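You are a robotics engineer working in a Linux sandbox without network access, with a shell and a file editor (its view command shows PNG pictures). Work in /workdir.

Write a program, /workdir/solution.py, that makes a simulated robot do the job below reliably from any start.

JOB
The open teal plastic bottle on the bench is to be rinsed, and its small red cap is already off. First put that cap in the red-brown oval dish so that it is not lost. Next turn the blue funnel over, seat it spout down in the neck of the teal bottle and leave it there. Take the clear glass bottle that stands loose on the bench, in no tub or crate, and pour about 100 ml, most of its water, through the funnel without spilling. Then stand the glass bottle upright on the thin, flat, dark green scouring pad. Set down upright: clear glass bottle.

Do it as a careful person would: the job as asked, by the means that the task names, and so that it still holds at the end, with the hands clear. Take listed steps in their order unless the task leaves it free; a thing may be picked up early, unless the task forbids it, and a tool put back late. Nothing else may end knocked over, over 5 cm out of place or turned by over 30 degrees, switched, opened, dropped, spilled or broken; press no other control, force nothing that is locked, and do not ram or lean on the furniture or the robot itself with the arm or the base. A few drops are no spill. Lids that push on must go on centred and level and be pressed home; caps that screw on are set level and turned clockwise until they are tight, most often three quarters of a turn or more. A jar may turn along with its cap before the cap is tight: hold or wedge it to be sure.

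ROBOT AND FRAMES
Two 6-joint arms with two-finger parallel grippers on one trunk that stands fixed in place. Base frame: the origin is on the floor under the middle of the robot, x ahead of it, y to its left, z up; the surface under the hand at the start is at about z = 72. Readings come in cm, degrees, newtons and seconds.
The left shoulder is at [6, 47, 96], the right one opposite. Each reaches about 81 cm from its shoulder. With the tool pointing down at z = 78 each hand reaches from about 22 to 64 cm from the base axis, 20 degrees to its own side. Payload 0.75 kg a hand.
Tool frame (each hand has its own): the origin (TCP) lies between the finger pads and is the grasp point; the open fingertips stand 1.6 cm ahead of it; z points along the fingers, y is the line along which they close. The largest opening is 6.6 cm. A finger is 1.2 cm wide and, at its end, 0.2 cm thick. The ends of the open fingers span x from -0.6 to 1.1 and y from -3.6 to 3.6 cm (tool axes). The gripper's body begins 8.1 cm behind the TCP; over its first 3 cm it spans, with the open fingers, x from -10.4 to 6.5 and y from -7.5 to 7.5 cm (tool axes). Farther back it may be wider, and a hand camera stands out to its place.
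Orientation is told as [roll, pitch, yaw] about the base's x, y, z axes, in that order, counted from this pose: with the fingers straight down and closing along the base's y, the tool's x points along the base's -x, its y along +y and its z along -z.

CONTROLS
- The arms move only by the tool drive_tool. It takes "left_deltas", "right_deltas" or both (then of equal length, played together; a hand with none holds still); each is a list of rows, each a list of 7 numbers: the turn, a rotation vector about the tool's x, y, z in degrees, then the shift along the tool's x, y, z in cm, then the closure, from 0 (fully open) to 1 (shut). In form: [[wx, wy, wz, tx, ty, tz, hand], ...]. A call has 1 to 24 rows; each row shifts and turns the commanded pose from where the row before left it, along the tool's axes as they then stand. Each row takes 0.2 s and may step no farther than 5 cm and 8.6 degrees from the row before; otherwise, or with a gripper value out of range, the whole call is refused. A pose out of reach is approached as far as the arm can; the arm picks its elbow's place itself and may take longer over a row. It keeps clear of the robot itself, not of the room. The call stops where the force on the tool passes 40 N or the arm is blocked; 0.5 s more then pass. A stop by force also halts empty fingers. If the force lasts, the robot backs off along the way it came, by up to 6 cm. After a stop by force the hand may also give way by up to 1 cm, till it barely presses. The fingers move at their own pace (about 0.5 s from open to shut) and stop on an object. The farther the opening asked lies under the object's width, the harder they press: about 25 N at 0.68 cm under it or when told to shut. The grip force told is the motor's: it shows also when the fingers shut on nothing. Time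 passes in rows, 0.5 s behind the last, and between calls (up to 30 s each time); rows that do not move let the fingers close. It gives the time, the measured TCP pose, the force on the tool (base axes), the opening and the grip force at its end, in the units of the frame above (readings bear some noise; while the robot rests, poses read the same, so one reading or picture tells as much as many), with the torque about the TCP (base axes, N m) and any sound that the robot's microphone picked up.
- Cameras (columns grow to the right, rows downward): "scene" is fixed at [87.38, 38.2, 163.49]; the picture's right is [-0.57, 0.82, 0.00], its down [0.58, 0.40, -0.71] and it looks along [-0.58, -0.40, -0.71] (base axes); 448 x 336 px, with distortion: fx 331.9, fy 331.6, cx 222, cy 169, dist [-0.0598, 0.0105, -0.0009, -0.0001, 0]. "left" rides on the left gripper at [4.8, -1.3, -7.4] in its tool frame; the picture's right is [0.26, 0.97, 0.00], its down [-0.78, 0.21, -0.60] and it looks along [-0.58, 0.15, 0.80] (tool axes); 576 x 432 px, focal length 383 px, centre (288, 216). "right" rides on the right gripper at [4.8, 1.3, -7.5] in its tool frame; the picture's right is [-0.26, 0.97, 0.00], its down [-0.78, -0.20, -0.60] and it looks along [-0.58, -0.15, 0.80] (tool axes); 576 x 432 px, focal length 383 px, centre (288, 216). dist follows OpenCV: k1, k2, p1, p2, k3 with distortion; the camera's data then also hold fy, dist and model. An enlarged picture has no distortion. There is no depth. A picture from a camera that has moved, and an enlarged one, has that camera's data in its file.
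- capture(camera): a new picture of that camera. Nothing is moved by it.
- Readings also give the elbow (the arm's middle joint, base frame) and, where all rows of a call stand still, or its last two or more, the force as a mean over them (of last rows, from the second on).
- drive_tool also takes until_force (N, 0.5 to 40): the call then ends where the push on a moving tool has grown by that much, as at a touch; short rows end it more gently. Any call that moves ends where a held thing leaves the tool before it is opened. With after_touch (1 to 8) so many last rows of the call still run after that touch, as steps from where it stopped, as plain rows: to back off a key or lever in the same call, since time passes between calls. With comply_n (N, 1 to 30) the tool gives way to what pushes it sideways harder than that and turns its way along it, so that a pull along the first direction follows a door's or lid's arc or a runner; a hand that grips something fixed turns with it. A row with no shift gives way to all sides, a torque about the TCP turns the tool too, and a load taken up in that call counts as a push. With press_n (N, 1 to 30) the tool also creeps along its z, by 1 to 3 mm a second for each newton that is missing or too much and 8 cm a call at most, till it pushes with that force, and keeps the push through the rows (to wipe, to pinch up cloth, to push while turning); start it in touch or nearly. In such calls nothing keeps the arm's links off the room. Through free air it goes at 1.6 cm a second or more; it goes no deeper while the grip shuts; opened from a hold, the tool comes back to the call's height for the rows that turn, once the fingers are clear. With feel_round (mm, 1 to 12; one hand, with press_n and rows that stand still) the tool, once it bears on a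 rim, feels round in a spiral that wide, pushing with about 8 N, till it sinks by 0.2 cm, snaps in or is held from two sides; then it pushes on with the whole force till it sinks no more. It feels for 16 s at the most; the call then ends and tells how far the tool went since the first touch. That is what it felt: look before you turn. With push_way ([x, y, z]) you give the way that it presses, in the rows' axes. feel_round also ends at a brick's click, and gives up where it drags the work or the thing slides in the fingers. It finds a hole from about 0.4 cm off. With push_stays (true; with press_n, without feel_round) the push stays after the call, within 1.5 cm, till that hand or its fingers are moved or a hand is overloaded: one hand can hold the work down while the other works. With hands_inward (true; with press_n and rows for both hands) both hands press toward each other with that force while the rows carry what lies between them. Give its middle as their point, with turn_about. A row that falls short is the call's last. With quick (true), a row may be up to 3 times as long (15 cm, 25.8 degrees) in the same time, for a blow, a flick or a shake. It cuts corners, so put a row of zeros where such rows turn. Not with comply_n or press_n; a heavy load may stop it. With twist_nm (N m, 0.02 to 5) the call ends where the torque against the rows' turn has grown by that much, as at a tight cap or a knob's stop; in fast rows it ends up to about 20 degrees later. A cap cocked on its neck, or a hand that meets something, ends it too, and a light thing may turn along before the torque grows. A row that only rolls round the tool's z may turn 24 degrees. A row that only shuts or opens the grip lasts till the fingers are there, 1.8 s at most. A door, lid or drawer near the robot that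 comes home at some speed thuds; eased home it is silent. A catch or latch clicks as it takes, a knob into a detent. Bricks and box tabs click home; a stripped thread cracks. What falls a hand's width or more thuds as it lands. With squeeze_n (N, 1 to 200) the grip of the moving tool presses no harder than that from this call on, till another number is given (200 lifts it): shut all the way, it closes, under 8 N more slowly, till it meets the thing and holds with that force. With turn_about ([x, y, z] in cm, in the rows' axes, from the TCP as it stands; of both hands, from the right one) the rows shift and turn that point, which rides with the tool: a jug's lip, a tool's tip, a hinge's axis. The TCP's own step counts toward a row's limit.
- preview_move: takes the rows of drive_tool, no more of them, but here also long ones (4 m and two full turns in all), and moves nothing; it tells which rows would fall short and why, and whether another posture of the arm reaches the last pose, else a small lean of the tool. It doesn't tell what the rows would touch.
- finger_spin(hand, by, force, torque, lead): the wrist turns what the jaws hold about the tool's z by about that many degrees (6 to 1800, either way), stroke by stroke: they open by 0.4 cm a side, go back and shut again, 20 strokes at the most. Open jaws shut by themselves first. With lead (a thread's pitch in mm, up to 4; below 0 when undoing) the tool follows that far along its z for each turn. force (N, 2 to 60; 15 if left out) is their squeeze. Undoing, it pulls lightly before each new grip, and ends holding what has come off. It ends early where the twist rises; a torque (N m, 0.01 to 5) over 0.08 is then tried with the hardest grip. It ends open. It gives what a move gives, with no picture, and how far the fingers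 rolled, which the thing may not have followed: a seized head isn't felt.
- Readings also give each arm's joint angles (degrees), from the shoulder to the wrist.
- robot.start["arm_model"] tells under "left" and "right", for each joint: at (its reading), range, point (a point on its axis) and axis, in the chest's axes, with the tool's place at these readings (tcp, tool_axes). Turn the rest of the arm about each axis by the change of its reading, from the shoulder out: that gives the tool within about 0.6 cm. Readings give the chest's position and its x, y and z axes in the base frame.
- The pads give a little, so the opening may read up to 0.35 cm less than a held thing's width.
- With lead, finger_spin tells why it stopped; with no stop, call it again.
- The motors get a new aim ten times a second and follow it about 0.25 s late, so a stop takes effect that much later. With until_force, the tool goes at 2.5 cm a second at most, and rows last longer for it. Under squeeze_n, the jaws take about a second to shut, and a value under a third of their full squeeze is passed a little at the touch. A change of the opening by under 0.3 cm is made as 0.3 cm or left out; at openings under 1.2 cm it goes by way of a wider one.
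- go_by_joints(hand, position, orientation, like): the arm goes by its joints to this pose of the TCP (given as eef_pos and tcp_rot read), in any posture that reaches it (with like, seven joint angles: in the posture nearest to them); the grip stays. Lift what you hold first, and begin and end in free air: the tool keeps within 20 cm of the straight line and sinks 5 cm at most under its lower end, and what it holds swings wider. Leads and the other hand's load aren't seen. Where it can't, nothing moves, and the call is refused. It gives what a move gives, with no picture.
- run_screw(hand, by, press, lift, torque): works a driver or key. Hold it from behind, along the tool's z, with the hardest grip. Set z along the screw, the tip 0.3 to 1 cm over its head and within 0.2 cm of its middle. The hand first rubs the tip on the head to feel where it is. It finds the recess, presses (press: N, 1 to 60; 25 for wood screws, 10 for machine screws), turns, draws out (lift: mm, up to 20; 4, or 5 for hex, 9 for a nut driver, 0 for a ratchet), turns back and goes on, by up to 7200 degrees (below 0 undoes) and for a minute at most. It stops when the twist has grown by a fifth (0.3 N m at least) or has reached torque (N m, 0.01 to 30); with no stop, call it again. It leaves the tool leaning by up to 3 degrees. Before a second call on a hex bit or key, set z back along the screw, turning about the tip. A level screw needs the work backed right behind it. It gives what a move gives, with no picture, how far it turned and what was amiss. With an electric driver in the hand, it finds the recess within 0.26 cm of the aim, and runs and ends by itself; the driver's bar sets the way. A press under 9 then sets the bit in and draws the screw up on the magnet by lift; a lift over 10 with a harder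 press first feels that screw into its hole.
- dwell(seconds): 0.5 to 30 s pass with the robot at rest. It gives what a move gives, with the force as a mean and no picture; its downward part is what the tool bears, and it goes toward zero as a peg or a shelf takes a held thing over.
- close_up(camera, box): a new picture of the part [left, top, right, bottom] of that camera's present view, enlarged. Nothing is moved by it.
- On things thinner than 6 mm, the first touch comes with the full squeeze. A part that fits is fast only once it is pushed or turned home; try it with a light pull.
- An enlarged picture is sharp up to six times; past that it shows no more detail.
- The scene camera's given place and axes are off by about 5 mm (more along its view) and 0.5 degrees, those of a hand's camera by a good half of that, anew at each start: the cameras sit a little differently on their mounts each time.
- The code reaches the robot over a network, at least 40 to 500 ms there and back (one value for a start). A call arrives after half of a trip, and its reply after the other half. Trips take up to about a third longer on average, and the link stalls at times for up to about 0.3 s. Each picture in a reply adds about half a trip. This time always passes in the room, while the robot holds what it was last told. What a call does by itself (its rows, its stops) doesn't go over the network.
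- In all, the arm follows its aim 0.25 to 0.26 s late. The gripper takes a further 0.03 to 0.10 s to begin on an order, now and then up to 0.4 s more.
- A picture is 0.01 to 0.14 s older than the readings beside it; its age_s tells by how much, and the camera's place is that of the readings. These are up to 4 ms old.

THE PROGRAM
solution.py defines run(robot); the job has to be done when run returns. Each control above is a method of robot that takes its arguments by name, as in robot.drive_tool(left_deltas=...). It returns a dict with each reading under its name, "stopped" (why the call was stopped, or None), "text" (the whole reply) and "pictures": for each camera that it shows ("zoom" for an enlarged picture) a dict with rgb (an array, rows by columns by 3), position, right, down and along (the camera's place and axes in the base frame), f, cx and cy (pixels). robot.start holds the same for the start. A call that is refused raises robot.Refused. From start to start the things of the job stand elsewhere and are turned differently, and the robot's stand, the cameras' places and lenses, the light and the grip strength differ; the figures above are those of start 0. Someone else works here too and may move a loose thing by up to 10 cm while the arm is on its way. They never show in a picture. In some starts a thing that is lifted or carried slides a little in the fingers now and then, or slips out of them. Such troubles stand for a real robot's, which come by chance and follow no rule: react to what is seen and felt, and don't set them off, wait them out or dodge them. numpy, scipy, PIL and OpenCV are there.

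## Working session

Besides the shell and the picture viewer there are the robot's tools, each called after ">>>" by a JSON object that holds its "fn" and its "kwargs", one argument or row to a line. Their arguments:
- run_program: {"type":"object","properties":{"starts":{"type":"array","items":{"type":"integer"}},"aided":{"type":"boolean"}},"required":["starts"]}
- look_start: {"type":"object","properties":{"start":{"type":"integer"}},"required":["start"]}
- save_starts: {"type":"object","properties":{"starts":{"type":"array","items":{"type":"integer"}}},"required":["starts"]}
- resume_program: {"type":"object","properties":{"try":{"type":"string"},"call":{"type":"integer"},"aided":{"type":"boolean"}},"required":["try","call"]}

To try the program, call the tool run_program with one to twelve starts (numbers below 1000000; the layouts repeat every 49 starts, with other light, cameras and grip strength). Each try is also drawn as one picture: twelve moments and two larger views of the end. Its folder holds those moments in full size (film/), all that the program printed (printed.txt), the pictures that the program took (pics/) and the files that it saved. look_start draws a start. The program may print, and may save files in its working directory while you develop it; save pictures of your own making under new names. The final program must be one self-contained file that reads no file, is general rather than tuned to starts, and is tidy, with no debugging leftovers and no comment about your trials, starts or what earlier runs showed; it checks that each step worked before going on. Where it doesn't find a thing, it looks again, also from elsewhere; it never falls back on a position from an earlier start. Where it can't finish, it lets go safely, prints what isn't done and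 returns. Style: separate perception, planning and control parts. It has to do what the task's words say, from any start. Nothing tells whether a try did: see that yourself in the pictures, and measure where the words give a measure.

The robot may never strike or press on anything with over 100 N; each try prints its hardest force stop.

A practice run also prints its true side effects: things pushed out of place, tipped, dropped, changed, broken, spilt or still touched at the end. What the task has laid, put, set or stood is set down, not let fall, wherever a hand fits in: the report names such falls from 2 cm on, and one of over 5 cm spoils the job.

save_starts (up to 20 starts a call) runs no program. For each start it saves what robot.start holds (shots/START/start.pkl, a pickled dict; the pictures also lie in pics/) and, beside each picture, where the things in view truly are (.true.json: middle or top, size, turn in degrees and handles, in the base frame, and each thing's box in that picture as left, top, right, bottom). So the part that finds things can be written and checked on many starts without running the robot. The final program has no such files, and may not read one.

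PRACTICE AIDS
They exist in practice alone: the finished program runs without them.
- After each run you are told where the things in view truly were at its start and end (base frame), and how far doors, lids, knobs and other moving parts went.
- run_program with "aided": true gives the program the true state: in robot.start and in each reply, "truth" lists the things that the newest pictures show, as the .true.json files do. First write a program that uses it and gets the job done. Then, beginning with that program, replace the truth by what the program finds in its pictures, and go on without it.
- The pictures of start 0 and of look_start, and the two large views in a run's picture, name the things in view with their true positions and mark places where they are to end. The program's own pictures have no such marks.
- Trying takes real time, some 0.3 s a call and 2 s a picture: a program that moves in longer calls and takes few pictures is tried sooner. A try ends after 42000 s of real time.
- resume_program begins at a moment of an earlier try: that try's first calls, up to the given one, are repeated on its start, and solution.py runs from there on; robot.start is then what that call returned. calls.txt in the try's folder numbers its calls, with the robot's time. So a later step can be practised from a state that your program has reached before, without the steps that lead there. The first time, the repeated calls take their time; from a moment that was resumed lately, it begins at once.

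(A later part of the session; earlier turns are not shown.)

```bash
cd /workdir && wc -l src/*.py && cat build.sh reh.sh ed.py && cat src/look.py
```

```text
   143 src/arm.py
    77 src/cam.py
    32 src/e1.py
    22 src/e2.py
    32 src/e3.py
    54 src/e4.py
    14 src/e5.py
    13 src/e6.py
    18 src/e7.py
    21 src/e8.py
    23 src/e9.py
    31 src/exp2.py
    61 src/exp_common.py
    71 src/fit0.py
    29 src/g1.py
   102 src/hook.py
   385 src/job.py
   113 src/kin.py
   163 src/look.py
   328 src/plan.py
   334 src/see.py
    70 src/water.py
    90 src/ways.py
    24 src/x1.py
  2250 total
#!/bin/sh
cd /workdir; cat src/kin.py src/cam.py > solution.py
for f in see water plan ways arm look job $*; do printf '\n\n' >> solution.py; cat src/$f.py >> solution.py; done
python -m py_compile solution.py
#!/bin/sh
cd /workdir; export OMP_NUM_THREADS=1
python rehearse.py 0:25 $* > tmp/r0.txt 2>&1 & python rehearse.py 25:49 $* > tmp/r1.txt 2>&1; wait; cat tmp/r0.txt tmp/r1.txt | cut -c1-260
def sub(f,a,b):
    s=open('/workdir/src/'+f).read(); assert s.count(a)==1,(f,a,s.count(a)); open('/workdir/src/'+f,'w').write(s.replace(a,b))
def between(f,a,b,new):
    s=open('/workdir/src/'+f).read(); i=s.index(a); j=s.index(b,i+1) if b else len(s); open('/workdir/src/'+f,'w').write(s[:i]+new+s[j:])
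class Failed(Exception):
    """A step that cannot be done."""


class Missed(Exception):
    """A step that did not come off and may be tried again."""


class Station:
    """The two arms with their cameras, and the room as these have shown it."""

    LOOKOUTS = {"left": [(40, 20), (46, 42), (48, 5), (30, 30), (57, 26), (32, 0)],
                "right": [(44, -20), (46, -42), (52, -6), (30, -32), (58, -28), (32, -8)]}

    def __init__(self, robot):
        self.robot, self.room = robot, Room()
        self.left, self.right = Arm(robot, "left"), Arm(robot, "right")
        self.other = {self.left: self.right, self.right: self.left}
        self.planner = {arm: Planner(arm, other, self.room) for arm, other in self.other.items()}
        self.scene = View(robot.start["pictures"]["scene"])
        self.standing = list(THINGS)

    def hand_view(self, arm, past_load=False):
        picture = self.robot.capture(camera=arm.side)["pictures"][arm.side]
        screens = [apply(arm.pose, body) for body in finger_bodies(arm.gap)]
        if past_load and arm.load:
            screens += [apply(arm.pose @ arm.hold, body) for body in arm.load.patch.bodies]
        return View(picture, arm, screens)

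    def scene_view(self):
        return View(self.robot.capture(camera="scene")["pictures"]["scene"])

    def scene_close_up(self, point, half):
        """An enlarged view of about `half` cm round a point."""
        u, v = self.scene.project(point)
        high = np.clip(half * self.scene.f / np.linalg.norm(point - self.scene.eye), 30, self.scene.height / 2)
        wide = high * self.scene.width / self.scene.height
        u, v = np.clip(u, wide, self.scene.width - wide), np.clip(v, high, self.scene.height - high)
        box = [int(a) for a in (u - wide, v - high, u + wide, v + high)]
        return View(self.robot.close_up(camera="scene", box=box)["pictures"]["zoom"])

    def take_in(self, view):
        """Update the room from a view; returns the sightings."""
        found = {}
        for thing in self.standing:
            seen = spot(view, thing, self.room.haunts(thing))
            if seen:
                found[thing] = seen
                self.room.note(thing, seen)
                for body in thing.patch.bodies:
                    view.screen(apply(seen.T, body), 1)
        return found

    @staticmethod
    def go(arm, planning, speed=3.0):
        """Travel as `planning` lays out from where the arm is; returns the plan's label, or None if there is no way."""
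        for _ in range(4):
            plan = planning()
            if plan is None:
                return None
            with suppress(FellShort):
                if np.abs(arm.q - plan.path).max() > 1.5:
                    arm.follow(plan.path, speed)
                if np.abs(arm.q - plan.path[-1]).max() < 25:
                    arm.ahead = list(plan.line[:0:-1 - len(plan.line) // 8])
                    return plan.label
        raise Stopped(arm, "the planned posture was not reached")

    def visit(self, arm, options):
        """Travel to the best of some poses for the empty or idle hand; False if there is no way."""
        return self.go(arm, lambda: self.planner[arm].choose(options, fine=False)) is not None

    def rest(self, arm):
        """Take an empty hand out of the way, to its own side."""
        if arm.load is None and all(distance(arm.pose, T)[0] > 3 for T in rest_poses(arm)):
            self.visit(arm, [(0, [T], T) for T in rest_poses(arm)])

    def aim(self, arm, points, best_range, best_dip, skip, tried, apart=10):
        """Bring a hand's camera to a view of some points, `apart` cm or more from the poses tried, and add it to these."""
        options = self.planner[arm].viewpoints(points, best_range, best_dip, skip)
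        reached = self.visit(arm, [o for o in options if all(distance(o[2], T)[0] > apart for T in tried)])
        tried.append(arm.pose)
        return reached

    def look_out(self, arm, number):
        """Take a high view of one part of the bench."""
        options = self.planner[arm].viewpoints([[*self.LOOKOUTS[arm.side][number], BENCH]], 52, 95)
        self.visit(arm, [o for o in options if o[2][2, 3] > TALL + 3])
        return self.hand_view(arm)

    def survey(self):
        """Find the things, and the parts of the bench to keep away from."""
        views = [self.look_out(arm, number) for number in (0, 1) for arm in self.other] + [self.scene_view()]
        for view in views:
            self.take_in(view)
        for thing in THINGS:
            if thing not in self.room.poses:
                views += self.hunt(thing)
        self.room.set_clutter(find_clutter(views, Room.CELLS, self.room.poses))

    def hunt(self, thing):
        """Search the whole bench for a thing with the free hands; returns the views taken."""
        self.room.doubts[thing] = 200.0
        views = []
        for number, arm in product((2, 3, 4, 5, 0, 1), self.other):
            if arm.load is None:
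                views.append(self.look_out(arm, number))
                if thing in self.take_in(views[-1]):
                    return views
        raise Failed(f"the {thing.name} cannot be found")

    def inspect(self, arm, thing):
        """Find a thing afresh from close by."""
        tried = []
        for attempt in range(5):
            if attempt == 3:
                self.hunt(thing)
            elif attempt:
                self.take_in(self.scene_view())
            self.rest(self.other[arm])
            T = self.room.poses[thing]
            points = apply(T, thing.patch.outline(np.eye(4), apply(inverse(T), arm.kin.shoulder), 12)[0])
            if self.aim(arm, points, 40 if attempt in (1, 2) else 32, 75, [thing], tried):
                seen = self.take_in(self.hand_view(arm, past_load=True)).get(thing)
                if seen:
                    self.room.doubts[thing] = max(self.room.doubts[thing], seen.doubt)
                    self.room.note(thing, seen)
                    return
        raise Failed(f"the {thing.name} cannot be made out")

    def look_at_glass(self, arm):
        """See how the glass bottle lies in the fingers now; returns the view and the bottle's pose."""
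        view, believed = self.hand_view(arm), arm.pose @ arm.hold
        T = slid_glass(view, believed)
        if T is None:  # the label has slid out of the picture
            T = believed @ pose(np.eye(3), (glass_slide(arm.hold) - 3.0) * UP)
        arm.hold = inverse(arm.pose) @ T
        return view, T

    def measure(self, observer, first, second, earlier=()):
        """The offset from a point on one thing to a point on another, as offset_between gives it."""
        middle = (apply(first[1], 5 * UP) + apply(*second[1:])) / 2
        return offset_between([self.hand_view(observer), self.scene_close_up(middle, 20), *earlier], first, second, 4.5)

    def observe(self, arm, errand, tried, apart=10):
        """Bring the other hand to a view of the load and its goal."""
        held, place = apply(arm.pose @ arm.hold, 5 * UP), apply(self.room.poses[errand.target], errand.goal)
        points = np.linspace(held, place + 0.3 * (place - held), 5)
        return self.aim(self.other[arm], points, 14 + np.linalg.norm(points[-1] - points[0]), 65, [errand.target], tried, apart)

    def relate(self, arm, errand, earlier=()):
        """Measure with the other hand from the load to its goal, and move the target to match; returns the offset or None."""
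        held, there = arm.pose @ arm.hold, self.room.poses[errand.target]
        offset = self.measure(self.other[arm], (arm.load, held, errand.point), (errand.target, there, errand.goal), earlier)
        if offset:
            self.room.shift(errand.target, apply(held, errand.point) + offset.vector - apply(there, errand.goal))
        return offset

    def seen_again(self, thing, seen, within, moved=0.0):
        """Whether the camera of a sighting, which has stood still since, shows the thing at that place, or `moved` from it."""
        T = shifted(seen.T, moved)
        again = track(self.hand_view(seen.view.hand) if seen.view.hand else self.scene_close_up(T[:3, 3], 28), thing, T, 1.0)
        return again is not None and distance(again.T, T)[0] < within * max(seen.range / 35, 1.0)
```

```bash
cd /workdir && cat src/job.py
```

```text
class Job(Station):
    """The four steps, and the handling that they share. A step may be begun anew at any point."""

    TO_POUR = 100.0

    def __init__(self, robot):
        super().__init__(robot)
        self.taken = {}  # how each thing was last seen before it was taken up
        self.put_by = {}  # which arm has left a thing at its goal
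        self.insertions = 0  # how often the spout has been lowered towards the neck
        self.gauge, self.water_left, self.water_wanted = Gauge(), None, None

    def close_in(self, arm, thing, grip, stations, leeway):
        """Approach in steps, each aimed by a new picture; returns the last sighting, or None if one is off by `leeway`."""
        T = self.room.poses[thing]
        for k, (station, spread) in enumerate(zip(stations, (5.0, 1.6, 1.0, 1.0))):
            arm.glide(T @ shifted(grip, station), within=0.25 if k else 0.5)
            seen = track(self.hand_view(arm), thing, T, spread, tilt=2.0 if k else 4.0)
            if seen is None or distance(seen.T, T)[0] > leeway:
                return None
            T = seen.T
        arm.glide(T @ shifted(grip, stations[-1]))
        arm.glide(T @ grip, speed=0.8, stride=1.6)
        return seen

    def pick(self, arm, errand):
        """Take up a thing, with a grip that suits its errand, and lift it."""
        thing = errand.thing
        for attempt in range(5):
            self.inspect(arm, thing)
            chosen = self.go(arm, lambda: self.planner[arm].plan_pick(errand))
            if chosen is None:
                raise Missed(f"there is no way to take the {thing.name} to the {errand.target.name}")
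            outside = arm.pose
            seen = self.close_in(arm, thing, *chosen, 7.0 if attempt else 4.0)
            if seen:
                arm.set_opening(0, squeeze_n=errand.squeeze)
                arm.wait(0.4)
                if errand.widths[0] < arm.gap < errand.widths[1]:
                    arm.load, arm.hold, arm.width = thing, centred(inverse(arm.pose) @ seen.T), arm.gap
                    self.taken[thing] = seen
                    self.standing.remove(thing)
                    arm.shift(7 * UP, speed=0.6)
                    return
                arm.set_opening(Arm.OPENING)
            arm.glide(outside, within=1.0)
            if attempt:
                errand = errand._replace(grips=[(cost + 4 * (distance(grip, chosen[0])[1] < 25), grip, stations)
                                                for cost, grip, stations in errand.grips])
        raise Failed(f"the {thing.name} could not be picked up")

    def fetch(self, errand):
        """Get a thing into a hand that can bring it to its goal; returns that arm."""
        takers = [getattr(self, side) for side in errand.sides]
        for _ in range(4):
            for arm in self.other:
                self.rest(arm)
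            holder = next((arm for arm in self.other if arm.load), None)
            if holder in takers and self.planner[holder].plan_carry(errand):
                return holder
            plans = {arm: None if holder else self.planner[arm].plan_pick(errand) for arm in takers}
            costs = {arm: plans[arm].cost + 3 * rank for rank, arm in enumerate(takers) if plans[arm]}
            if costs:
                self.pick(min(costs, key=costs.get), errand)
            else:
                self.hand_over(errand, holder, takers)
        raise Failed(f"the {errand.thing.name} cannot be brought to the {errand.target.name}")

    def hand_over(self, errand, holder, takers):
        """Stand a thing that no hand can bring to its goal from where it is on a free spot from where one can."""
        for play, place, giver in product((3.0, 0.0), self.room.free_spots(errand.thing), [holder] if holder else self.other):
            move = errand._replace(grips=errand.grips + errand.far_grips, ways=setting_ways(0), skip=[],
                                   goal=apply(inverse(self.room.poses[errand.target]), place))
            plan = self.planner[giver].plan_carry(move) if holder else self.planner[giver].plan_pick(move)
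            landings = place + ring(0, play, count=4 if play else 1)
            if plan and any(all(self.planner[taker].finding(errand.thing, landing).plan_pick(errand) for landing in landings)
                            for taker in takers):
                if not holder:
                    self.pick(giver, move)
                return self.set_down(giver, place)
        if not holder:
            self.hunt(errand.thing)
        raise Missed(f"there is no way to bring the {errand.thing.name} to the {errand.target.name}")

    def carry(self, arm, errand):
        """Carry the load to the start of the best of its ways; returns that way's label."""
        self.rest(self.other[arm])
        label = self.go(arm, lambda: self.planner[arm].plan_carry(errand), speed=2.0)
        if label is None:
            raise Missed(f"the way to the {errand.target.name} is blocked")
        if arm.load is GLASS:
            self.look_at_glass(arm)
        return label

    def line_up(self, arm, errand):
        """Carry the load to its goal, and have the other hand measure how it lies there.

        Returns the way's label and the sighting of the target."""
        tried = []
        for attempt in range(6):
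            place = apply(self.room.poses[errand.target], errand.goal)
            label = self.carry(arm, errand)
            self.observe(arm, errand, tried)
            offset = self.relate(arm, errand)
            if offset is None:
                self.take_in(self.hand_view(self.other[arm]))
                self.take_in(self.scene_view())
            elif np.linalg.norm(apply(self.room.poses[errand.target], errand.goal) - place) < 6:
                if offset.pairs[0][1].view.hand or attempt > 2:
                    return label, offset.pairs[0][1]
        raise Failed(f"the {arm.load.name} cannot be lined up with the {errand.target.name}")

    def let_go(self, arm, *widths):
        """Open the fingers through these widths."""
        self.room.put(arm.load, arm.pose @ arm.hold, 1.0)
        self.put_by[arm.load], arm.load = arm, None
        arm.set_opening(*widths)

    def back_away(self, arm):
        arm.shift(-9 * unit(arm.pose[:3, 2] * [1, 1, 0]), speed=1.0)

    def loose_again(self, thing, doubt=8.0):
        """Reckon with a thing on the bench, somewhere below where it last was."""
        self.room.riders.pop(BOTTLE if thing is FUNNEL else None, None)
        self.room.put(thing, pose(np.eye(3), [*self.room.place(thing)[:2], BENCH]), doubt)
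        self.standing.append(thing)
        del self.put_by[thing]

    def set_down(self, arm, place):
        """Stand the load at a place on the bench or, if there is no way there, on a free spot."""
        thing, planner = arm.load, self.planner[arm]
        self.rest(self.other[arm])
        for place in (place, *self.room.free_spots(thing)):
            rest = self.go(arm, lambda: planner.choose(planner.placings(place, setting_ways(0))), speed=2.0)
            if rest is not None:
                break
        else:
            raise Failed(f"there is no safe place for the {thing.name}")
        if thing is GLASS:
            self.look_at_glass(arm)
        arm.lower(shifted(rest, place - 4 * UP) @ inverse(arm.hold))
        self.let_go(arm, *np.linspace(arm.gap + 0.4, Arm.OPENING, 4))
        self.loose_again(thing, 2.0)
        arm.shift(-9 * arm.pose[:3, 2], speed=1.0)

    def put_back(self, arm):
        self.set_down(arm, np.r_[self.taken[arm.load].T[:2, 3], BENCH])

    def cap_into_dish(self):
        """Set the cap down on the floor of the dish, and see that it is there."""
        if CAP not in self.put_by:
            if CAP in self.standing:
                self.inspect(self.left, DISH)
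            arm = self.fetch(CAP_TO_DISH)
            rest = self.carry(arm, CAP_TO_DISH)
            dish = track(self.hand_view(arm, past_load=True), DISH, self.room.poses[DISH], 3.0)
            if dish is None or distance(dish.T, self.room.poses[DISH])[0] > 4:
                self.inspect(arm, DISH)
                raise Missed("the dish is not where it was")
            arm.glide(shifted(rest, dish.T[:3, 3] + 3 * UP) @ inverse(arm.hold), within=0.4)
            arm.glide(shifted(rest, dish.T[:3, 3]) @ inverse(arm.hold), speed=0.8, within=0.4)
            self.let_go(arm, 4.2, 5.0)
            arm.shift(10 * UP)
            arm.set_opening(Arm.OPENING)
        arm, tried = self.put_by[CAP], []
        for _ in range(4):
            view = self.hand_view(arm)
            dish = track(view, DISH, self.room.poses[DISH], 3.0)
            if dish and cap_in_dish(view, dish.T):
                return
            self.aim(arm, [self.room.place(DISH)], 24, 100, [DISH], tried)
        self.loose_again(CAP)
        raise Missed("the cap cannot be seen in the dish")

    def centre_spout(self, arm):
        """Bring the funnel upright and its tip over the neck; returns the offset that is left."""
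        straighten = np.eye(3)
        for _ in range(6):
            tip, neck = apply(arm.pose @ arm.hold, TIP), apply(self.room.poses[BOTTLE], NECK)
            arm.glide(pose(straighten, neck + 3.5 * UP - straighten @ tip) @ arm.pose, speed=0.8, within=0.15)
            offset = self.relate(arm, FUNNEL_TO_NECK)
            if offset is None:
                break
            funnel, bottle = offset.pairs[0]
            straighten = turn_onto(-funnel.T[:3, 2], bottle.T[:3, 2])
            if np.hypot(*offset.vector[:2]) < 0.5 and lean(straighten) < 5:
                return offset
        raise Missed("the funnel's spout is not over the neck")

    def insert_spout(self, arm):
        """Lower the spout into the neck. One view alone tells depth too poorly for that, so others are added as needed."""
        observer, offset = self.other[arm], self.centre_spout(arm)
        tried = [observer.pose]

        def with_new_view():
            return self.relate(arm, FUNNEL_TO_NECK, [seen.view for seen, _ in offset.pairs]) or offset

        while len(tried) < 4 and (parallax(offset) < 30 or len(tried) <= self.insertions):
            if not self.observe(arm, FUNNEL_TO_NECK, tried, 18):
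                break
            offset = with_new_view()
        if len(tried) > 1 and self.visit(observer, [(0, tried[:1], True)]):
            offset = with_new_view()
        above, (funnel, bottle) = arm.pose, offset.pairs[0]
        self.insertions += 1
        arm.glide(shifted(above, offset.vector + 2.8 * UP), speed=0.5, within=0.15)
        sunk = arm.sink(shifted(above, offset.vector + 0.2 * UP)) < 0.8
        went = (arm.pose - above)[:3, 3]
        if not (sunk and self.seen_again(FUNNEL, funnel, 0.85, went) and self.seen_again(BOTTLE, bottle, 1.5)):
            arm.glide(shifted(above, 2 * UP), speed=0.6, within=1.0)
            raise Missed("the funnel's spout has not gone into the neck")

    def seat_funnel(self):
        """Turn the funnel over and let it slide into the neck between the opening fingers, and see that it sits there."""
        if FUNNEL not in self.put_by:
            arm = self.fetch(FUNNEL_TO_NECK)
            self.line_up(arm, FUNNEL_TO_NECK)
            self.insert_spout(arm)
            self.let_go(arm, *np.arange(arm.gap + 0.4, 4.8, 0.35))
            arm.shift(-1.5 * UP, speed=0.5)
            arm.set_opening(*np.linspace(5.0, Arm.OPENING, 5))
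            self.back_away(arm)
        self.room.seat(FUNNEL, BOTTLE, SEAT)
        self.rest(self.put_by[FUNNEL])
        observer, tried = self.other[self.put_by[FUNNEL]], []
        for _ in range(3):
            found = self.measure(observer, (FUNNEL, self.room.poses[FUNNEL], TIP), (BOTTLE, self.room.poses[BOTTLE], NECK))
            if found and np.hypot(*found.vector[:2]) < 1.5 and found.vector[2] > 2.0:
                return
            self.aim(observer, [self.room.place(FUNNEL), self.room.place(FUNNEL) - 16 * UP], 35, 60, [BOTTLE, FUNNEL], tried)
        self.loose_again(FUNNEL)
        raise Missed("the funnel cannot be seen in the neck")

    def tip(self, yaw, tilt, roll=0.0, within=1.0):
        """Tip the glass bottle over the funnel to a true tilt."""
        arm, back = self.right, turn([1, 0, 0], self.gauge.misread)
        as_read = shifted(tipped(yaw, tilt), self.room.place(FUNNEL)) @ pose(back, GLASS_GRIP - back @ GLASS_GRIP)
        arm.glide(rolled(as_read, roll) @ inverse(arm.hold), within=within, stride=8)

    def tip_back(self, yaw):
        for tilt in (76, 60, 30, 0):
            if tilt < lean(self.right.pose @ self.right.hold):
                self.tip(yaw, tilt)

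    def watch_glass(self, yaw):
        """Look at the tipped glass bottle. If it has slid too far for pouring, stand it down to be taken anew."""
        look = self.look_at_glass(self.right)
        if glass_slide(self.right.hold) > 2.0:
            self.tip_back(yaw)
            self.put_back(self.right)
            raise Missed("the glass bottle has slid in the fingers")
        return look

    def measure_filling(self, yaw):
        """Tip the glass bottle as far as it goes without pouring, reading its water on the way."""
        looks = []
        for tilt in (38, 46, 54, 62, 68, 74, 78):
            self.tip(yaw, tilt)
            self.right.wait(1.0)
            looks.append(self.watch_glass(yaw))
        self.water_left = self.gauge.calibrate(self.taken[GLASS], looks, 95, 200)
        if self.water_left is None:
            self.tip_back(yaw)
            raise Missed("the water in the glass bottle cannot be made out")
        self.water_wanted = max(self.water_left - self.TO_POUR, 8.0)

    def read_water(self, yaw, before):
        """The millilitres left, by two views that agree or else by three; None if the water line cannot be seen."""
        readings = []
        for tilt, roll in ((79, -25), (82, -25), (81, -14)):
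            self.tip(yaw, tilt, roll)
            self.right.wait(2.0)
            left = self.gauge.read(*self.watch_glass(yaw), max(0.4 * before - 18, 4), before + 12)
            readings += [left] if left else []
            if len(readings) > 1 and np.ptp(readings) < 7:
                break
        return min(np.median(readings), before) if readings else None

    def pour_round(self, yaw, peak):
        """Tip the glass bottle to a peak and back, and see what is left; where that cannot be seen, it is estimated."""
        before = self.water_left
        self.tip(yaw, 84, within=0.4)
        self.tip(yaw, peak)
        self.water_left -= max(0.6 * (before - self.water_wanted), 8)
        self.right.wait(np.clip((before - self.water_wanted) / 25, 0.6, 2.5))
        self.tip(yaw, 78)
        self.water_left = self.read_water(yaw, before) or self.water_left

    def pour(self):
        """Pour in rounds: a marble in the neck shuts the mouth when the bottle is tipped far, till it is tipped back."""
        yaw, funnel = self.line_up(self.fetch(GLASS_TO_FUNNEL), GLASS_TO_FUNNEL)
        self.watch_glass(yaw)
        self.tip(yaw, 20)
        if self.water_left is None:
            self.measure_filling(yaw)
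        else:
            for tilt in (50, 75):
                self.tip(yaw, tilt)
                self.watch_glass(yaw)
        peak = pouring_tilt(self.water_wanted + 42)
        while self.water_left > self.water_wanted + 6 and peak < 104 and self.seen_again(FUNNEL, funnel, 1.6):
            before = self.water_left
            self.pour_round(yaw, peak)
            stuck = before - self.water_left < 0.3 * (before - self.water_wanted)
            peak += np.clip((self.water_left - self.water_wanted) / 30, 0.3, 1.2) + 0.7 * stuck
        self.tip_back(yaw)
        if self.water_left > self.water_wanted + 12:
            raise Missed("too little water has come out")
        print(f"About {self.TO_POUR + self.water_wanted - self.water_left:.0f} ml are poured.")

    def stand_glass(self):
        """Lower the glass bottle onto the pad, and see that it stands well within its edges."""
        if GLASS not in self.put_by:
            errand = GLASS_TO_PAD._replace(ways=standing_ways(self.room.poses[PAD][:3, 0]))
            arm = self.fetch(errand)
            rest, _ = self.line_up(arm, errand)

            def at(height):
                return shifted(rest, apply(self.room.poses[PAD], PAD_TOP) + height * UP) @ inverse(arm.hold)

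            rise = arm.kin.burden(arm.q, GLASS.mass) < EASY_LIFT - 0.5
            arm.glide(at(4.0), within=0.4, rise=rise)
            self.look_at_glass(arm)
            self.relate(arm, errand)
            arm.glide(at(2.0), speed=0.6, within=0.4, rise=rise)
            arm.lower(at(-0.7))
            self.let_go(arm, 5.4, 5.8, 6.2, Arm.OPENING)
            self.back_away(arm)
        arm, tried = self.put_by[GLASS], []
        for observer in (self.other[arm], arm, self.other[arm], arm):
            if tried:
                self.rest(self.other[observer])
                self.aim(observer, [self.room.place(PAD), self.room.place(PAD) + 6 * UP], 30, 75, [GLASS, PAD], tried)
            tried.append(observer.pose)
            found = self.measure(observer, (GLASS, self.room.poses[GLASS], FOOT), (PAD, self.room.poses[PAD], PAD_TOP))
            if found and np.all(np.abs(found.vector @ found.pairs[0][1].T[:3, :2]) < (3.8, 2.2)):
                self.rest(self.other[arm])
                self.rest(arm)
                return
        self.loose_again(GLASS)
        raise Missed("the glass bottle cannot be seen standing on the pad")

    def recover(self, trouble):
        """Get the hand whose move went wrong into free air, with the glass bottle upright."""
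        arm = trouble.arm
        if isinstance(trouble, Dropped):
            thing = arm.load
            self.let_go(arm, Arm.OPENING)
            self.loose_again(thing)
        if arm.load is None:
            arm.set_opening(Arm.OPENING)
            arm.shift(-8 * arm.pose[:3, 2], speed=1.0)
        else:
            right = turn_onto((arm.pose @ arm.hold)[:3, 2], UP) if arm.load is GLASS else np.eye(3)
            arm.glide(pose(right @ arm.pose[:3, :3], arm.pose[:3, 3] + 6 * UP), within=1.0)

    def attempt(self, action, *arguments):
        """Do something, and begin it anew after a mishap; True once it has worked."""
        for _ in range(7):
            try:
                action(*arguments)
                return True
            except Stopped as trouble:
                print(f"The {trouble.arm.side} arm stopped: {trouble}.")
                with suppress(Stopped, self.robot.Refused):
                    self.recover(trouble)
            except (Missed, self.robot.Refused, ValueError, cv2.error) as trouble:
                print(f"Trying again: {trouble}.")
            except Failed as trouble:
                print(f"Giving up: {trouble}.")
                break
        return False


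def run(robot):
    job = Job(robot)
    steps = [(job.survey, "find the things"), (job.cap_into_dish, "put the cap in the dish"),
             (job.seat_funnel, "seat the funnel in the teal bottle"), (job.pour, "pour 100 ml through the funnel"),
             (job.stand_glass, "stand the glass bottle on the pad")]
    while steps and job.attempt(steps[0][0]):
        steps.pop(0)
    for arm in (job.left, job.right):
        if arm.load:
            job.attempt(job.put_back, arm)
    print("Not done: " + "; ".join(what for _, what in steps) + "." if steps else "The job is done.")
```

```bash
cd /workdir && cat src/see.py
```

```text
def ring(height, a, b=None, squareness=2.0, count=48):
    """Points on a level circle, ellipse or rounded rectangle with the half axes a and b."""
    t = np.linspace(0, 2 * np.pi, count, endpoint=False)
    c, s = np.cos(t), np.sin(t)
    x, y = np.sign(c) * np.abs(c) ** (2 / squareness), np.sign(s) * np.abs(s) ** (2 / squareness)
    return np.c_[a * x, (a if b is None else b) * y, np.full(count, float(height))]


def solid(*rings):
    """A convex body, given by its level sections."""
    return np.vstack([ring(*r) for r in rings])


def horizon(points, eye):
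    """Corners of a convex body's outline as seen from `eye`, and the outward normals of the edges that follow them."""
    d = points - eye
    d /= np.linalg.norm(d, axis=1, keepdims=True)
    middle = unit(d.mean(0))
    u = unit(np.cross(middle, [0.3, 0.5, 0.81]))
    flat = np.c_[d @ u, d @ np.cross(middle, u)] / np.maximum(d @ middle, 0.02)[:, None]
    order = cv2.convexHull((flat * 1000).astype(np.float32), returnPoints=False)[:, 0]
    normals = np.cross(d[order], np.roll(d[order], -1, 0))
    normals /= np.linalg.norm(normals, axis=1, keepdims=True) + 1e-15
    return points[order], normals * -np.sign(normals @ middle)[:, None]


class Patch:
    """A region of one colour: the union of some convex bodies."""

    def __init__(self, colour, *bodies):
        self.colour, self.bodies = colour, bodies

    def outline(self, T, eye, count):
        """About `count` points spread along the outline, and the outward directions there."""
        hulls = [horizon(apply(T, body), eye) for body in self.bodies]
        runs = [np.r_[0, np.cumsum(np.linalg.norm(np.cross(np.roll(p, -1, 0) - p, p - eye), axis=1))] for p, _ in hulls]
        step = sum(run[-1] for run in runs) / count
        points, normals = [], []
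        for k, ((corners, outward), run) in enumerate(zip(hulls, runs)):
            at = np.interp(np.arange(0, run[-1], step), run, np.arange(len(run)))
            edge = np.minimum(at.astype(int), len(corners) - 1)
            p = corners[edge] + (at - edge)[:, None] * (np.roll(corners, -1, 0) - corners)[edge]
            beside = p + 0.08 * outward[edge] - eye
            free = np.ones(len(p), bool)
            for _, other in hulls[:k] + hulls[k + 1:]:
                free &= (beside @ other.T).max(1) > 0
            points.append(p[free])
            normals.append(outward[edge][free])
        return np.vstack(points), np.vstack(normals)


class Band(Patch):
    """The near half of a strip round a cylinder: a label on clear glass. Unless it is `whole`, it has no lower edge."""

    def __init__(self, colour, radius, low, high, whole=True):
        super().__init__(colour)
        self.radius, self.low, self.high, self.whole = radius, low, high, whole

    def outline(self, T, eye, count):
        x, y, _ = apply(inverse(T), eye)
        facing, half = np.arctan2(y, x), np.arccos(min(self.radius / np.hypot(x, y), 0.99))
        around = facing + half * np.linspace(-0.75, 0.75, count // 4)
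        upward = np.linspace(self.low + 0.3, self.high - 0.3, count // 4)
        borders = [(around, self.high, 1), (facing + half, upward, 0), (facing - half, upward, 0)]
        points, edges, ways = [], [], []
        for a, heights, up in borders + [(around, self.low, -1)] * self.whole:
            a, heights = np.broadcast_arrays(a, heights)
            out = np.c_[np.cos(a), np.sin(a), 0 * a]
            points.append(self.radius * out + heights[:, None] * UP)
            edges.append(np.cross(UP, out) if up else 0 * out + UP)
            ways.append(0 * out + up * UP if up else out)
        points, edges, ways = apply(T, np.vstack(points)), np.vstack(edges) @ T[:3, :3].T, np.vstack(ways) @ T[:3, :3].T
        normals = np.cross(edges, points - eye)
        normals /= np.linalg.norm(normals, axis=1, keepdims=True)
        return points, normals * np.sign(np.sum(normals * ways, 1))[:, None]


class Thing:
    """What the program knows of a thing. Its frame lies in the middle of its foot, z up.

    `patch` is how it looks and `balls` the room that it takes. `yaws` are the turns in which to search for it,
    and `enough` is the share of its outline that has to be seen."""

    def __init__(self, name, patch, balls, height, yaws=(0,), enough=0.55, mass=0.0):
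        self.name, self.patch, self.balls, self.height = name, patch, np.array(balls, float), height
        self.yaws, self.enough, self.mass = yaws, enough, mass


def balls_round(height, a, b, radius, count):
    return [(*p, radius) for p in ring(height, a, b, count=count)]


def balls_upright(*heights_and_radii):
    return [(0, 0, height, radius) for height, radius in heights_and_radii]


RED = Colour((-14, -8, 7, 11), (100, 135), (35, 55))
RED_BROWN = Colour((-2, 3, 14, 19), (80, 115), (20, 35))
BLUE = Colour((200, 210, 250, 262), (25, 55))
TEAL = Colour((156, 166, 196, 206), (30, 60), (8, 16), too_vivid=(185, 235))
DARK_GREEN = Colour((100, 118, 163, 172), (30, 50))
YELLOW_GREEN = Colour((35, 41, 120, 135), (85, 125), (30, 50))
PALE_YELLOW_GREEN = Colour((29, 36, 125, 140), (35, 65), (25, 40))
CUSHION = Colour((230, 245, 345, 355), (20, 40), (5, 12))
GEAR_COLOURS = Colour((-20, -10, 20, 26), (140, 170)), Colour((140, 150, 240, 250), (130, 160))

CAP = Thing("red cap", Patch(RED, solid((0, 1.77), (2.6, 1.64), (2.8, 1.54))),
            balls=[(0, 0, 1.4, 2.0)], height=2.8, enough=0.72)
DISH = Thing("oval dish", Patch(RED_BROWN, solid((0, 6.8, 3.4, 2.8), (2.8, 8.4, 4.8, 2.8))),
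             balls=balls_round(1.7, 7.4, 4.0, 1.3, 16), height=3.0, yaws=range(0, 180, 20))
FUNNEL = Thing("funnel", Patch(BLUE, solid((0, 5.75), (0.7, 5.75)), solid((0.7, 5.42), (7.56, 0.78)),
                               solid((7.56, 0.78), (12.5, 0.57))),
               balls=balls_round(0.9, 4.8, 4.8, 1.1, 12) + balls_upright((2.6, 3.4), (6, 1.6), (9, 0.9), (11.8, 0.7)),
               height=12.5)
BOTTLE = Thing("teal bottle", Patch(TEAL, solid((0, 4.1, 3.2, 2.6), (0.8, 4.4, 3.5, 2.6), (16.4, 4.4, 3.5, 2.6),
                                                (17.9, 3.75, 3.1, 2.6), (22.3, 1.73)),
                                    solid((22.3, 1.73), (23.1, 1.51)), solid((23.1, 1.51), (24.5, 1.51))),
               balls=balls_upright(*product((3, 6, 9, 12, 15), [4.6]), (19.5, 3.0), (22.5, 2.0), (24.8, 1.9)),
               height=24.5, yaws=(0, 45, 90, 135))
GLASS = Thing("glass bottle", Band(YELLOW_GREEN, 2.95, 3.1, 6.66),
              balls=balls_upright(*product((2.5, 5, 7.5, 10, 13, 16), [3.2]), (19, 2.2), (21.5, 1.9)),
              height=22.8, enough=0.42, mass=0.5)
PAD = Thing("scouring pad", Patch(DARK_GREEN, solid((0, 6.25, 4.4, 30), (0.5, 6.25, 4.4, 30))),
            balls=[(0, 0, 0, 0.5)], height=0.5, yaws=range(0, 180, 20))
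THINGS = (BOTTLE, GLASS, FUNNEL, DISH, CAP, PAD)


def finger_bodies(gap):
    """The two fingers as convex bodies in the tool's frame."""
    corners = np.array([(-0.3, 0, 1.7), (1.15, 0, 1.7), (-0.3, 0.35, 1.7), (1.15, 0.35, 1.7),
                        (-1.3, 0, -4), (2.6, 0, -4), (-1.3, 2.4, -4), (2.6, 2.4, -4), (-1.6, 0, -7), (2.6, 0, -7)])
    return [(corners + [0, gap / 2 - 0.08, 0]) * [1, side, 1] for side in (1, -1)]


class Sighting:
    """A thing's pose as one view shows it; `support` is the share of its outline in view that lies on an edge."""

    def __init__(self, T, view, support, in_view):
        self.T, self.view, self.support, self.in_view = T, view, support, in_view
        self.range = np.linalg.norm(T[:3, 3] - view.eye)
        self.doubt = 1.3 if view.hand is None else 0.4 + 0.05 * self.range


def search(view, thing, places, turns, keep):
    """The likeliest poses among these places and turns, by the thing's colour inside and outside its outline."""
    likeness = view.likeness(thing.patch.colour)
    tiles = np.round((places - places.mean(0)) / 12.0)
    found = []
    for tile in np.unique(tiles, axis=0):
        here = places[np.all(tiles == tile, axis=1)]
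        for R in turns:
            points, normals = thing.patch.outline(pose(R, here.mean(0)), view.eye, 64)
            points, middle = points - here.mean(0), points.mean(0) - here.mean(0)
            tinted = view.sample(likeness, here[:, None] + (points[::4] + middle) / 2).mean(1)
            tinted += view.sample(likeness, here[:, None] + (points - 0.4 * normals)[::2]).mean(1)
            some = here[tinted > 0.1]
            if len(some):
                at = some[:, None] + points
                shown = view.sample(view.open, at)
                inner, outer = view.sample(likeness, at - 0.4 * normals), view.sample(likeness, at + 0.7 * normals)
                core = view.sample(likeness, (at + some[:, None] + middle) / 2)
                score = np.sum(shown * (0.8 * inner + 0.2 * core - 0.7 * outer), 1) / (shown.sum(1) + 0.15 * len(points))
                found.append((score.max(), pose(R, some[score.argmax()])))
    best = []
    for score, T in sorted(found, key=lambda a: -a[0]):
        if score > 0.12 and len(best) < keep and all(distance(T, other)[0] > 4 for other in best):
            best.append(T)
    return best


def edges_near(view, colour, points, normals, reach):
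    """How far along the normals (pixels) the colour ends, and how clearly."""
    scale = np.linalg.norm(points - view.eye, axis=1) / view.f
    step = max(0.25, reach / 12)
    width = max(3, round(1.5 / step))
    t = step * np.arange(-12 - width, 13 + width)
    line = points[:, None] + normals[:, None] * (scale[:, None] * t)[..., None]
    total = np.cumsum(view.sample(view.likeness(colour), line), 1)
    inner = (total[:, width:-width] - total[:, :-2 * width]) / width
    outer = (total[:, 2 * width:] - total[:, width:-width]) / width
    t = t[width:-width]
    shown = view.sample(view.open, line)
    shown = shown[:, :-2 * width] * shown[:, 2 * width:] > 0.98
    strength = (inner - outer) * shown
    best = np.argmax(strength * (1 - 0.4 * (t / reach) ** 2), 1)
    rows = np.arange(len(points))
    if reach > 3:
        return t[best] + step / 2, strength[rows, best]
    rgb = view.sample(view.smooth, line)
    contrast = np.linalg.norm(rgb[:, width + 2:2 - width] - rgb[:, width - 2:-2 - width], axis=-1)
    sharp = np.argmax(contrast * (np.abs(t - t[best][:, None]) < 2.1), 1)
    return t[sharp], strength[rows, best]


def fit(view, thing, start, slack=(3.0, 1.5, 4.0), reach=1.5):
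    """Fit a thing's outline to a view. `slack` is how far it may be from `start`: across and along its axis (cm), and in tilt."""
    T, middle = start, [0, 0, thing.height / 2]
    (across, along, tilt), axes = slack, start[:3, :3]
    prior = 1 / np.array([across, across, along, *np.radians([tilt, tilt, 30.0 if len(thing.yaws) > 1 else 0.01])])
    widest = reach * view.f / np.linalg.norm(apply(T, middle) - view.eye)
    for pixels in [r for r in (48, 24, 24, 12, 12, 6, 6) if r < max(1.5 * widest, 7)] + [3, 3]:
        centre = apply(T, middle)
        points, normals = thing.patch.outline(T, view.eye, 160)
        offset, strength = edges_near(view, thing.patch.colour, points, normals, pixels)
        gain = view.f / np.linalg.norm(points - view.eye, axis=1)
        J = (np.c_[normals @ axes, np.cross(points - centre, normals) @ axes] * gain[:, None])[strength > 0.3]
        e, shown = offset[strength > 0.3], view.shows(points)
        if len(e) < 8:
            return Sighting(T, view, 0.0, shown.mean())
        moved = np.r_[(centre - apply(start, middle)) @ axes, np.radians(rotvec(axes.T @ T[:3, :3]))]
        x = np.zeros(6)
        for spread in (pixels, pixels / 2, pixels / 3, pixels / 4, pixels / 4):
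            w = 0.1 / (pixels / 4) ** 2 / (1 + ((e - J @ x) / spread) ** 2)
            x = np.linalg.solve(J.T @ (J * w[:, None]) + np.diag(prior ** 2), J.T @ (w * e) - prior ** 2 * moved)
        R = axes @ from_rotvec(np.degrees(moved[3:] + x[3:]))
        T = pose(R, centre + axes @ x[:3] - R @ middle)
    tolerance = 1.2 + 0.04 * np.linalg.norm(J[:, :3], axis=1)
    return Sighting(T, view, np.sum(np.abs(e - J @ x) < tolerance) / max(shown.sum(), 1), shown.mean())


def spot(view, thing, places):
    """A sighting of a thing that stands on the bench at one of the places, or None."""
    slack = (3.0, 0.6, 1.0) if view.hand is None else (3.0, 2.0, 4.0)
    seen = [fit(view, thing, T, slack) for T in search(view, thing, places, [about_z(yaw) for yaw in thing.yaws], 3)]
    seen = [s for s in seen if s.support > thing.enough and s.in_view > 0.55 and abs(s.T[2, 3] - BENCH) < 1.5 + 0.07 * s.range]
    return max(seen, key=lambda s: s.support, default=None)


def track(view, thing, T, spread, tilt=4.0):
    """A sighting of a thing within about `spread` cm of where it is expected, or None."""
    steps = np.linspace(-spread, spread, 17)
    across = np.stack(np.meshgrid(steps, steps), -1).reshape(-1, 2) @ view.frame[:3, :2].T
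    along = spread * unit(T[:3, 3] - view.eye)
    starts = [start for depth in (0, -0.6, 0.6)
              for start in search(view, thing, T[:3, 3] + depth * along + across, [T[:3, :3]], 1)]
    seen = [fit(view, thing, start, (spread, spread, tilt), reach) for start in starts + [T] for reach in (0.5, 1.2)]
    seen = [s for s in seen if s.support > 0.45 and s.in_view > 0.1 and distance(s.T, T)[0] < 2 * spread + 0.03 * s.range]
    return max(seen, key=lambda s: s.support - 0.02 * distance(s.T, T)[0] / spread, default=None)


def near_wall(view, T, radius, heights, angles):
    """A table of points on a cylinder about the z axis of T, in that frame; the angles count from the side facing the camera."""
    x, y, _ = apply(inverse(T), view.eye)
    z, angle = np.meshgrid(heights, np.arctan2(y, x) + angles, indexing="ij")
    return np.stack([radius * np.cos(angle), radius * np.sin(angle), z], -1)


# Radius, height and bearings of a place where a held thing's colour ends, close before the hand's camera.
SLIDE_MARKS = {GLASS: (GLASS.patch.radius, GLASS.patch.high, np.linspace(-0.7, 0.7, 40)),
               FUNNEL: (1.4, 6.64, np.radians([-95, -85, 85, 95]))}


def slide_seen(view, thing, T):
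    """How far a held thing has slid towards its foot since it was at T, or None if its mark has left the picture."""
    (radius, height, angles), slides = SLIDE_MARKS[thing], np.arange(4.0, -4.5, -0.025)
    wall = near_wall(view, T, radius, height - slides, angles)
    total = np.cumsum(view.sample(view.likeness(thing.patch.colour), apply(T, wall)).mean(1))
    edge = (total[12:-24] - total[:-36]) / 12 - (total[36:] - total[12:-24]) / 24
    return slides[12 + edge.argmax()] if edge.max() > 0.4 else None


def glass_offset(view, T):
    """By how much the held glass bottle lies off the pose T, in that frame, as the top of its label shows."""
    hem = Thing(GLASS.name, Band(PALE_YELLOW_GREEN, GLASS.patch.radius, 5.2, GLASS.patch.high, whole=False), GLASS.balls, 15.6)
    seen = max((fit(view, hem, T, (0.5, 0.5, 0.1), reach) for reach in (0.15, 0.3, 0.6)), key=lambda s: s.support)
    return (inverse(T) @ seen.T)[:3, 3]


Offset = namedtuple("Offset", "vector pairs")


def offset_between(views, first, second, spread):
    """From a point on one thing to a point on another, each given as (thing, expected pose, point), by the views that show both.

    The error in a camera's place cancels in this, and so does its tilt where the teal bottle shows the vertical.
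    Returns the offset with each such view's two sightings, or None."""
    weight, total, pairs, plumb = np.zeros((3, 3)), np.zeros(3), [], second[0] is BOTTLE
    for view in views:
        a = track(view, *first[:2], spread, tilt=6.0)
        b = track(view, *second[:2], spread, tilt=0.5 if plumb and view.hand is None else 6.0)
        if a and b:
            level = turn_onto(b.T[:3, 2], UP) if plumb else np.eye(3)
            start, end = apply(a.T, first[2]), apply(b.T, second[2])
            ray = level @ unit(end - view.eye)
            W = min(a.support, b.support) ** 2 * (np.eye(3) - (1 - (5 / b.range) ** 2) * np.outer(ray, ray))
            weight, total = weight + W, total + W @ level @ (end - start)
            pairs.append((a, b))
    return Offset(np.linalg.solve(weight, total), pairs) if pairs else None


def parallax(offset):
    """The widest angle between the views that went into an offset."""
    rays = np.array([unit(seen.T[:3, 3] - seen.view.eye) for seen, _ in offset.pairs])
    return np.degrees(np.arccos(min(np.abs(rays @ rays.T).min(), 1.0)))


def cap_in_dish(view, dish):
    """A sighting of the cap on the floor of the dish, against which it stands out by its brightness alone, or None."""
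    floor = apply(dish, np.vstack([ring(0.5, a, a / 2) for a in (2, 4, 6)]))
    dark = np.median(view.sample(view.hsv[2], floor[:, None])[view.shows(floor)]) if view.shows(floor).any() else 255.0
    bright = Colour((-14, -8, 12, 16), (80, 110), (1.2 * dark, 1.45 * dark))
    top = Thing(CAP.name, Patch(bright, solid((2.6, 1.64), (2.8, 1.56))), CAP.balls, CAP.height)
    places = apply(dish, bench_grid((-6, 6.1), (-3, 3.1), 0.4).reshape(-1, 3) + (0.4 - BENCH) * UP)
    seen = [fit(view, top, T, (1.0, 0.7, 4.0), 0.5) for T in search(view, top, places, [dish[:3, :3]], 2)]
    return max((s for s in seen if s.support > 0.45 and s.in_view > 0.5), key=lambda s: s.support, default=None)


def bench_grid(xs, ys, step):
    """A table of points on the bench."""
    return np.stack(np.meshgrid(np.arange(*xs, step), np.arange(*ys, step), BENCH, indexing="ij"), -1)[:, :, 0]


def find_clutter(views, cells, poses):
    """The bench cells that every view of them shows covered by crates or tubs, which are large and strongly coloured.

    `poses` are those of the job's things, which do not count."""
    seen, bare = np.zeros(cells.shape[:2], bool), np.zeros(cells.shape[:2], bool)
    for view in views:
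        for thing, T in poses.items():
            view.screen(apply(T, np.vstack(thing.patch.bodies or [solid((0, 3), (thing.height, 2))])), 8 if view.hand else 3)
        gear = np.zeros_like(view.open)
        for colour in GEAR_COLOURS:
            vivid = cv2.morphologyEx(np.uint8(view.likeness(colour) * view.open > 0.5), cv2.MORPH_OPEN, np.ones((3, 3), np.uint8))
            for contour in cv2.findContours(vivid, cv2.RETR_EXTERNAL, cv2.CHAIN_APPROX_SIMPLE)[0]:
                if cv2.contourArea(cv2.convexHull(contour)) > (0.06 * view.f) ** 2:
                    cv2.fillConvexPoly(gear, cv2.convexHull(contour), 1.0)
        shown, covered = view.shows(cells), view.sample(gear, cells) > 0.5
        seen |= shown & covered
        bare |= shown & ~covered & (view.sample(cv2.blur(view.likeness(CUSHION), (9, 9)), cells) < 0.2)
    for T in poses.values():
        bare |= np.linalg.norm(cells - T[:3, 3], axis=-1) < 10
    taken = cv2.morphologyEx(np.uint8(seen & ~bare & (cells[..., 0] > BENCH_EDGE)), cv2.MORPH_OPEN, np.ones((3, 3), np.uint8))
    _, blobs = cv2.connectedComponents(taken)
    return taken * (np.bincount(blobs.ravel()) > 25)[blobs]
```

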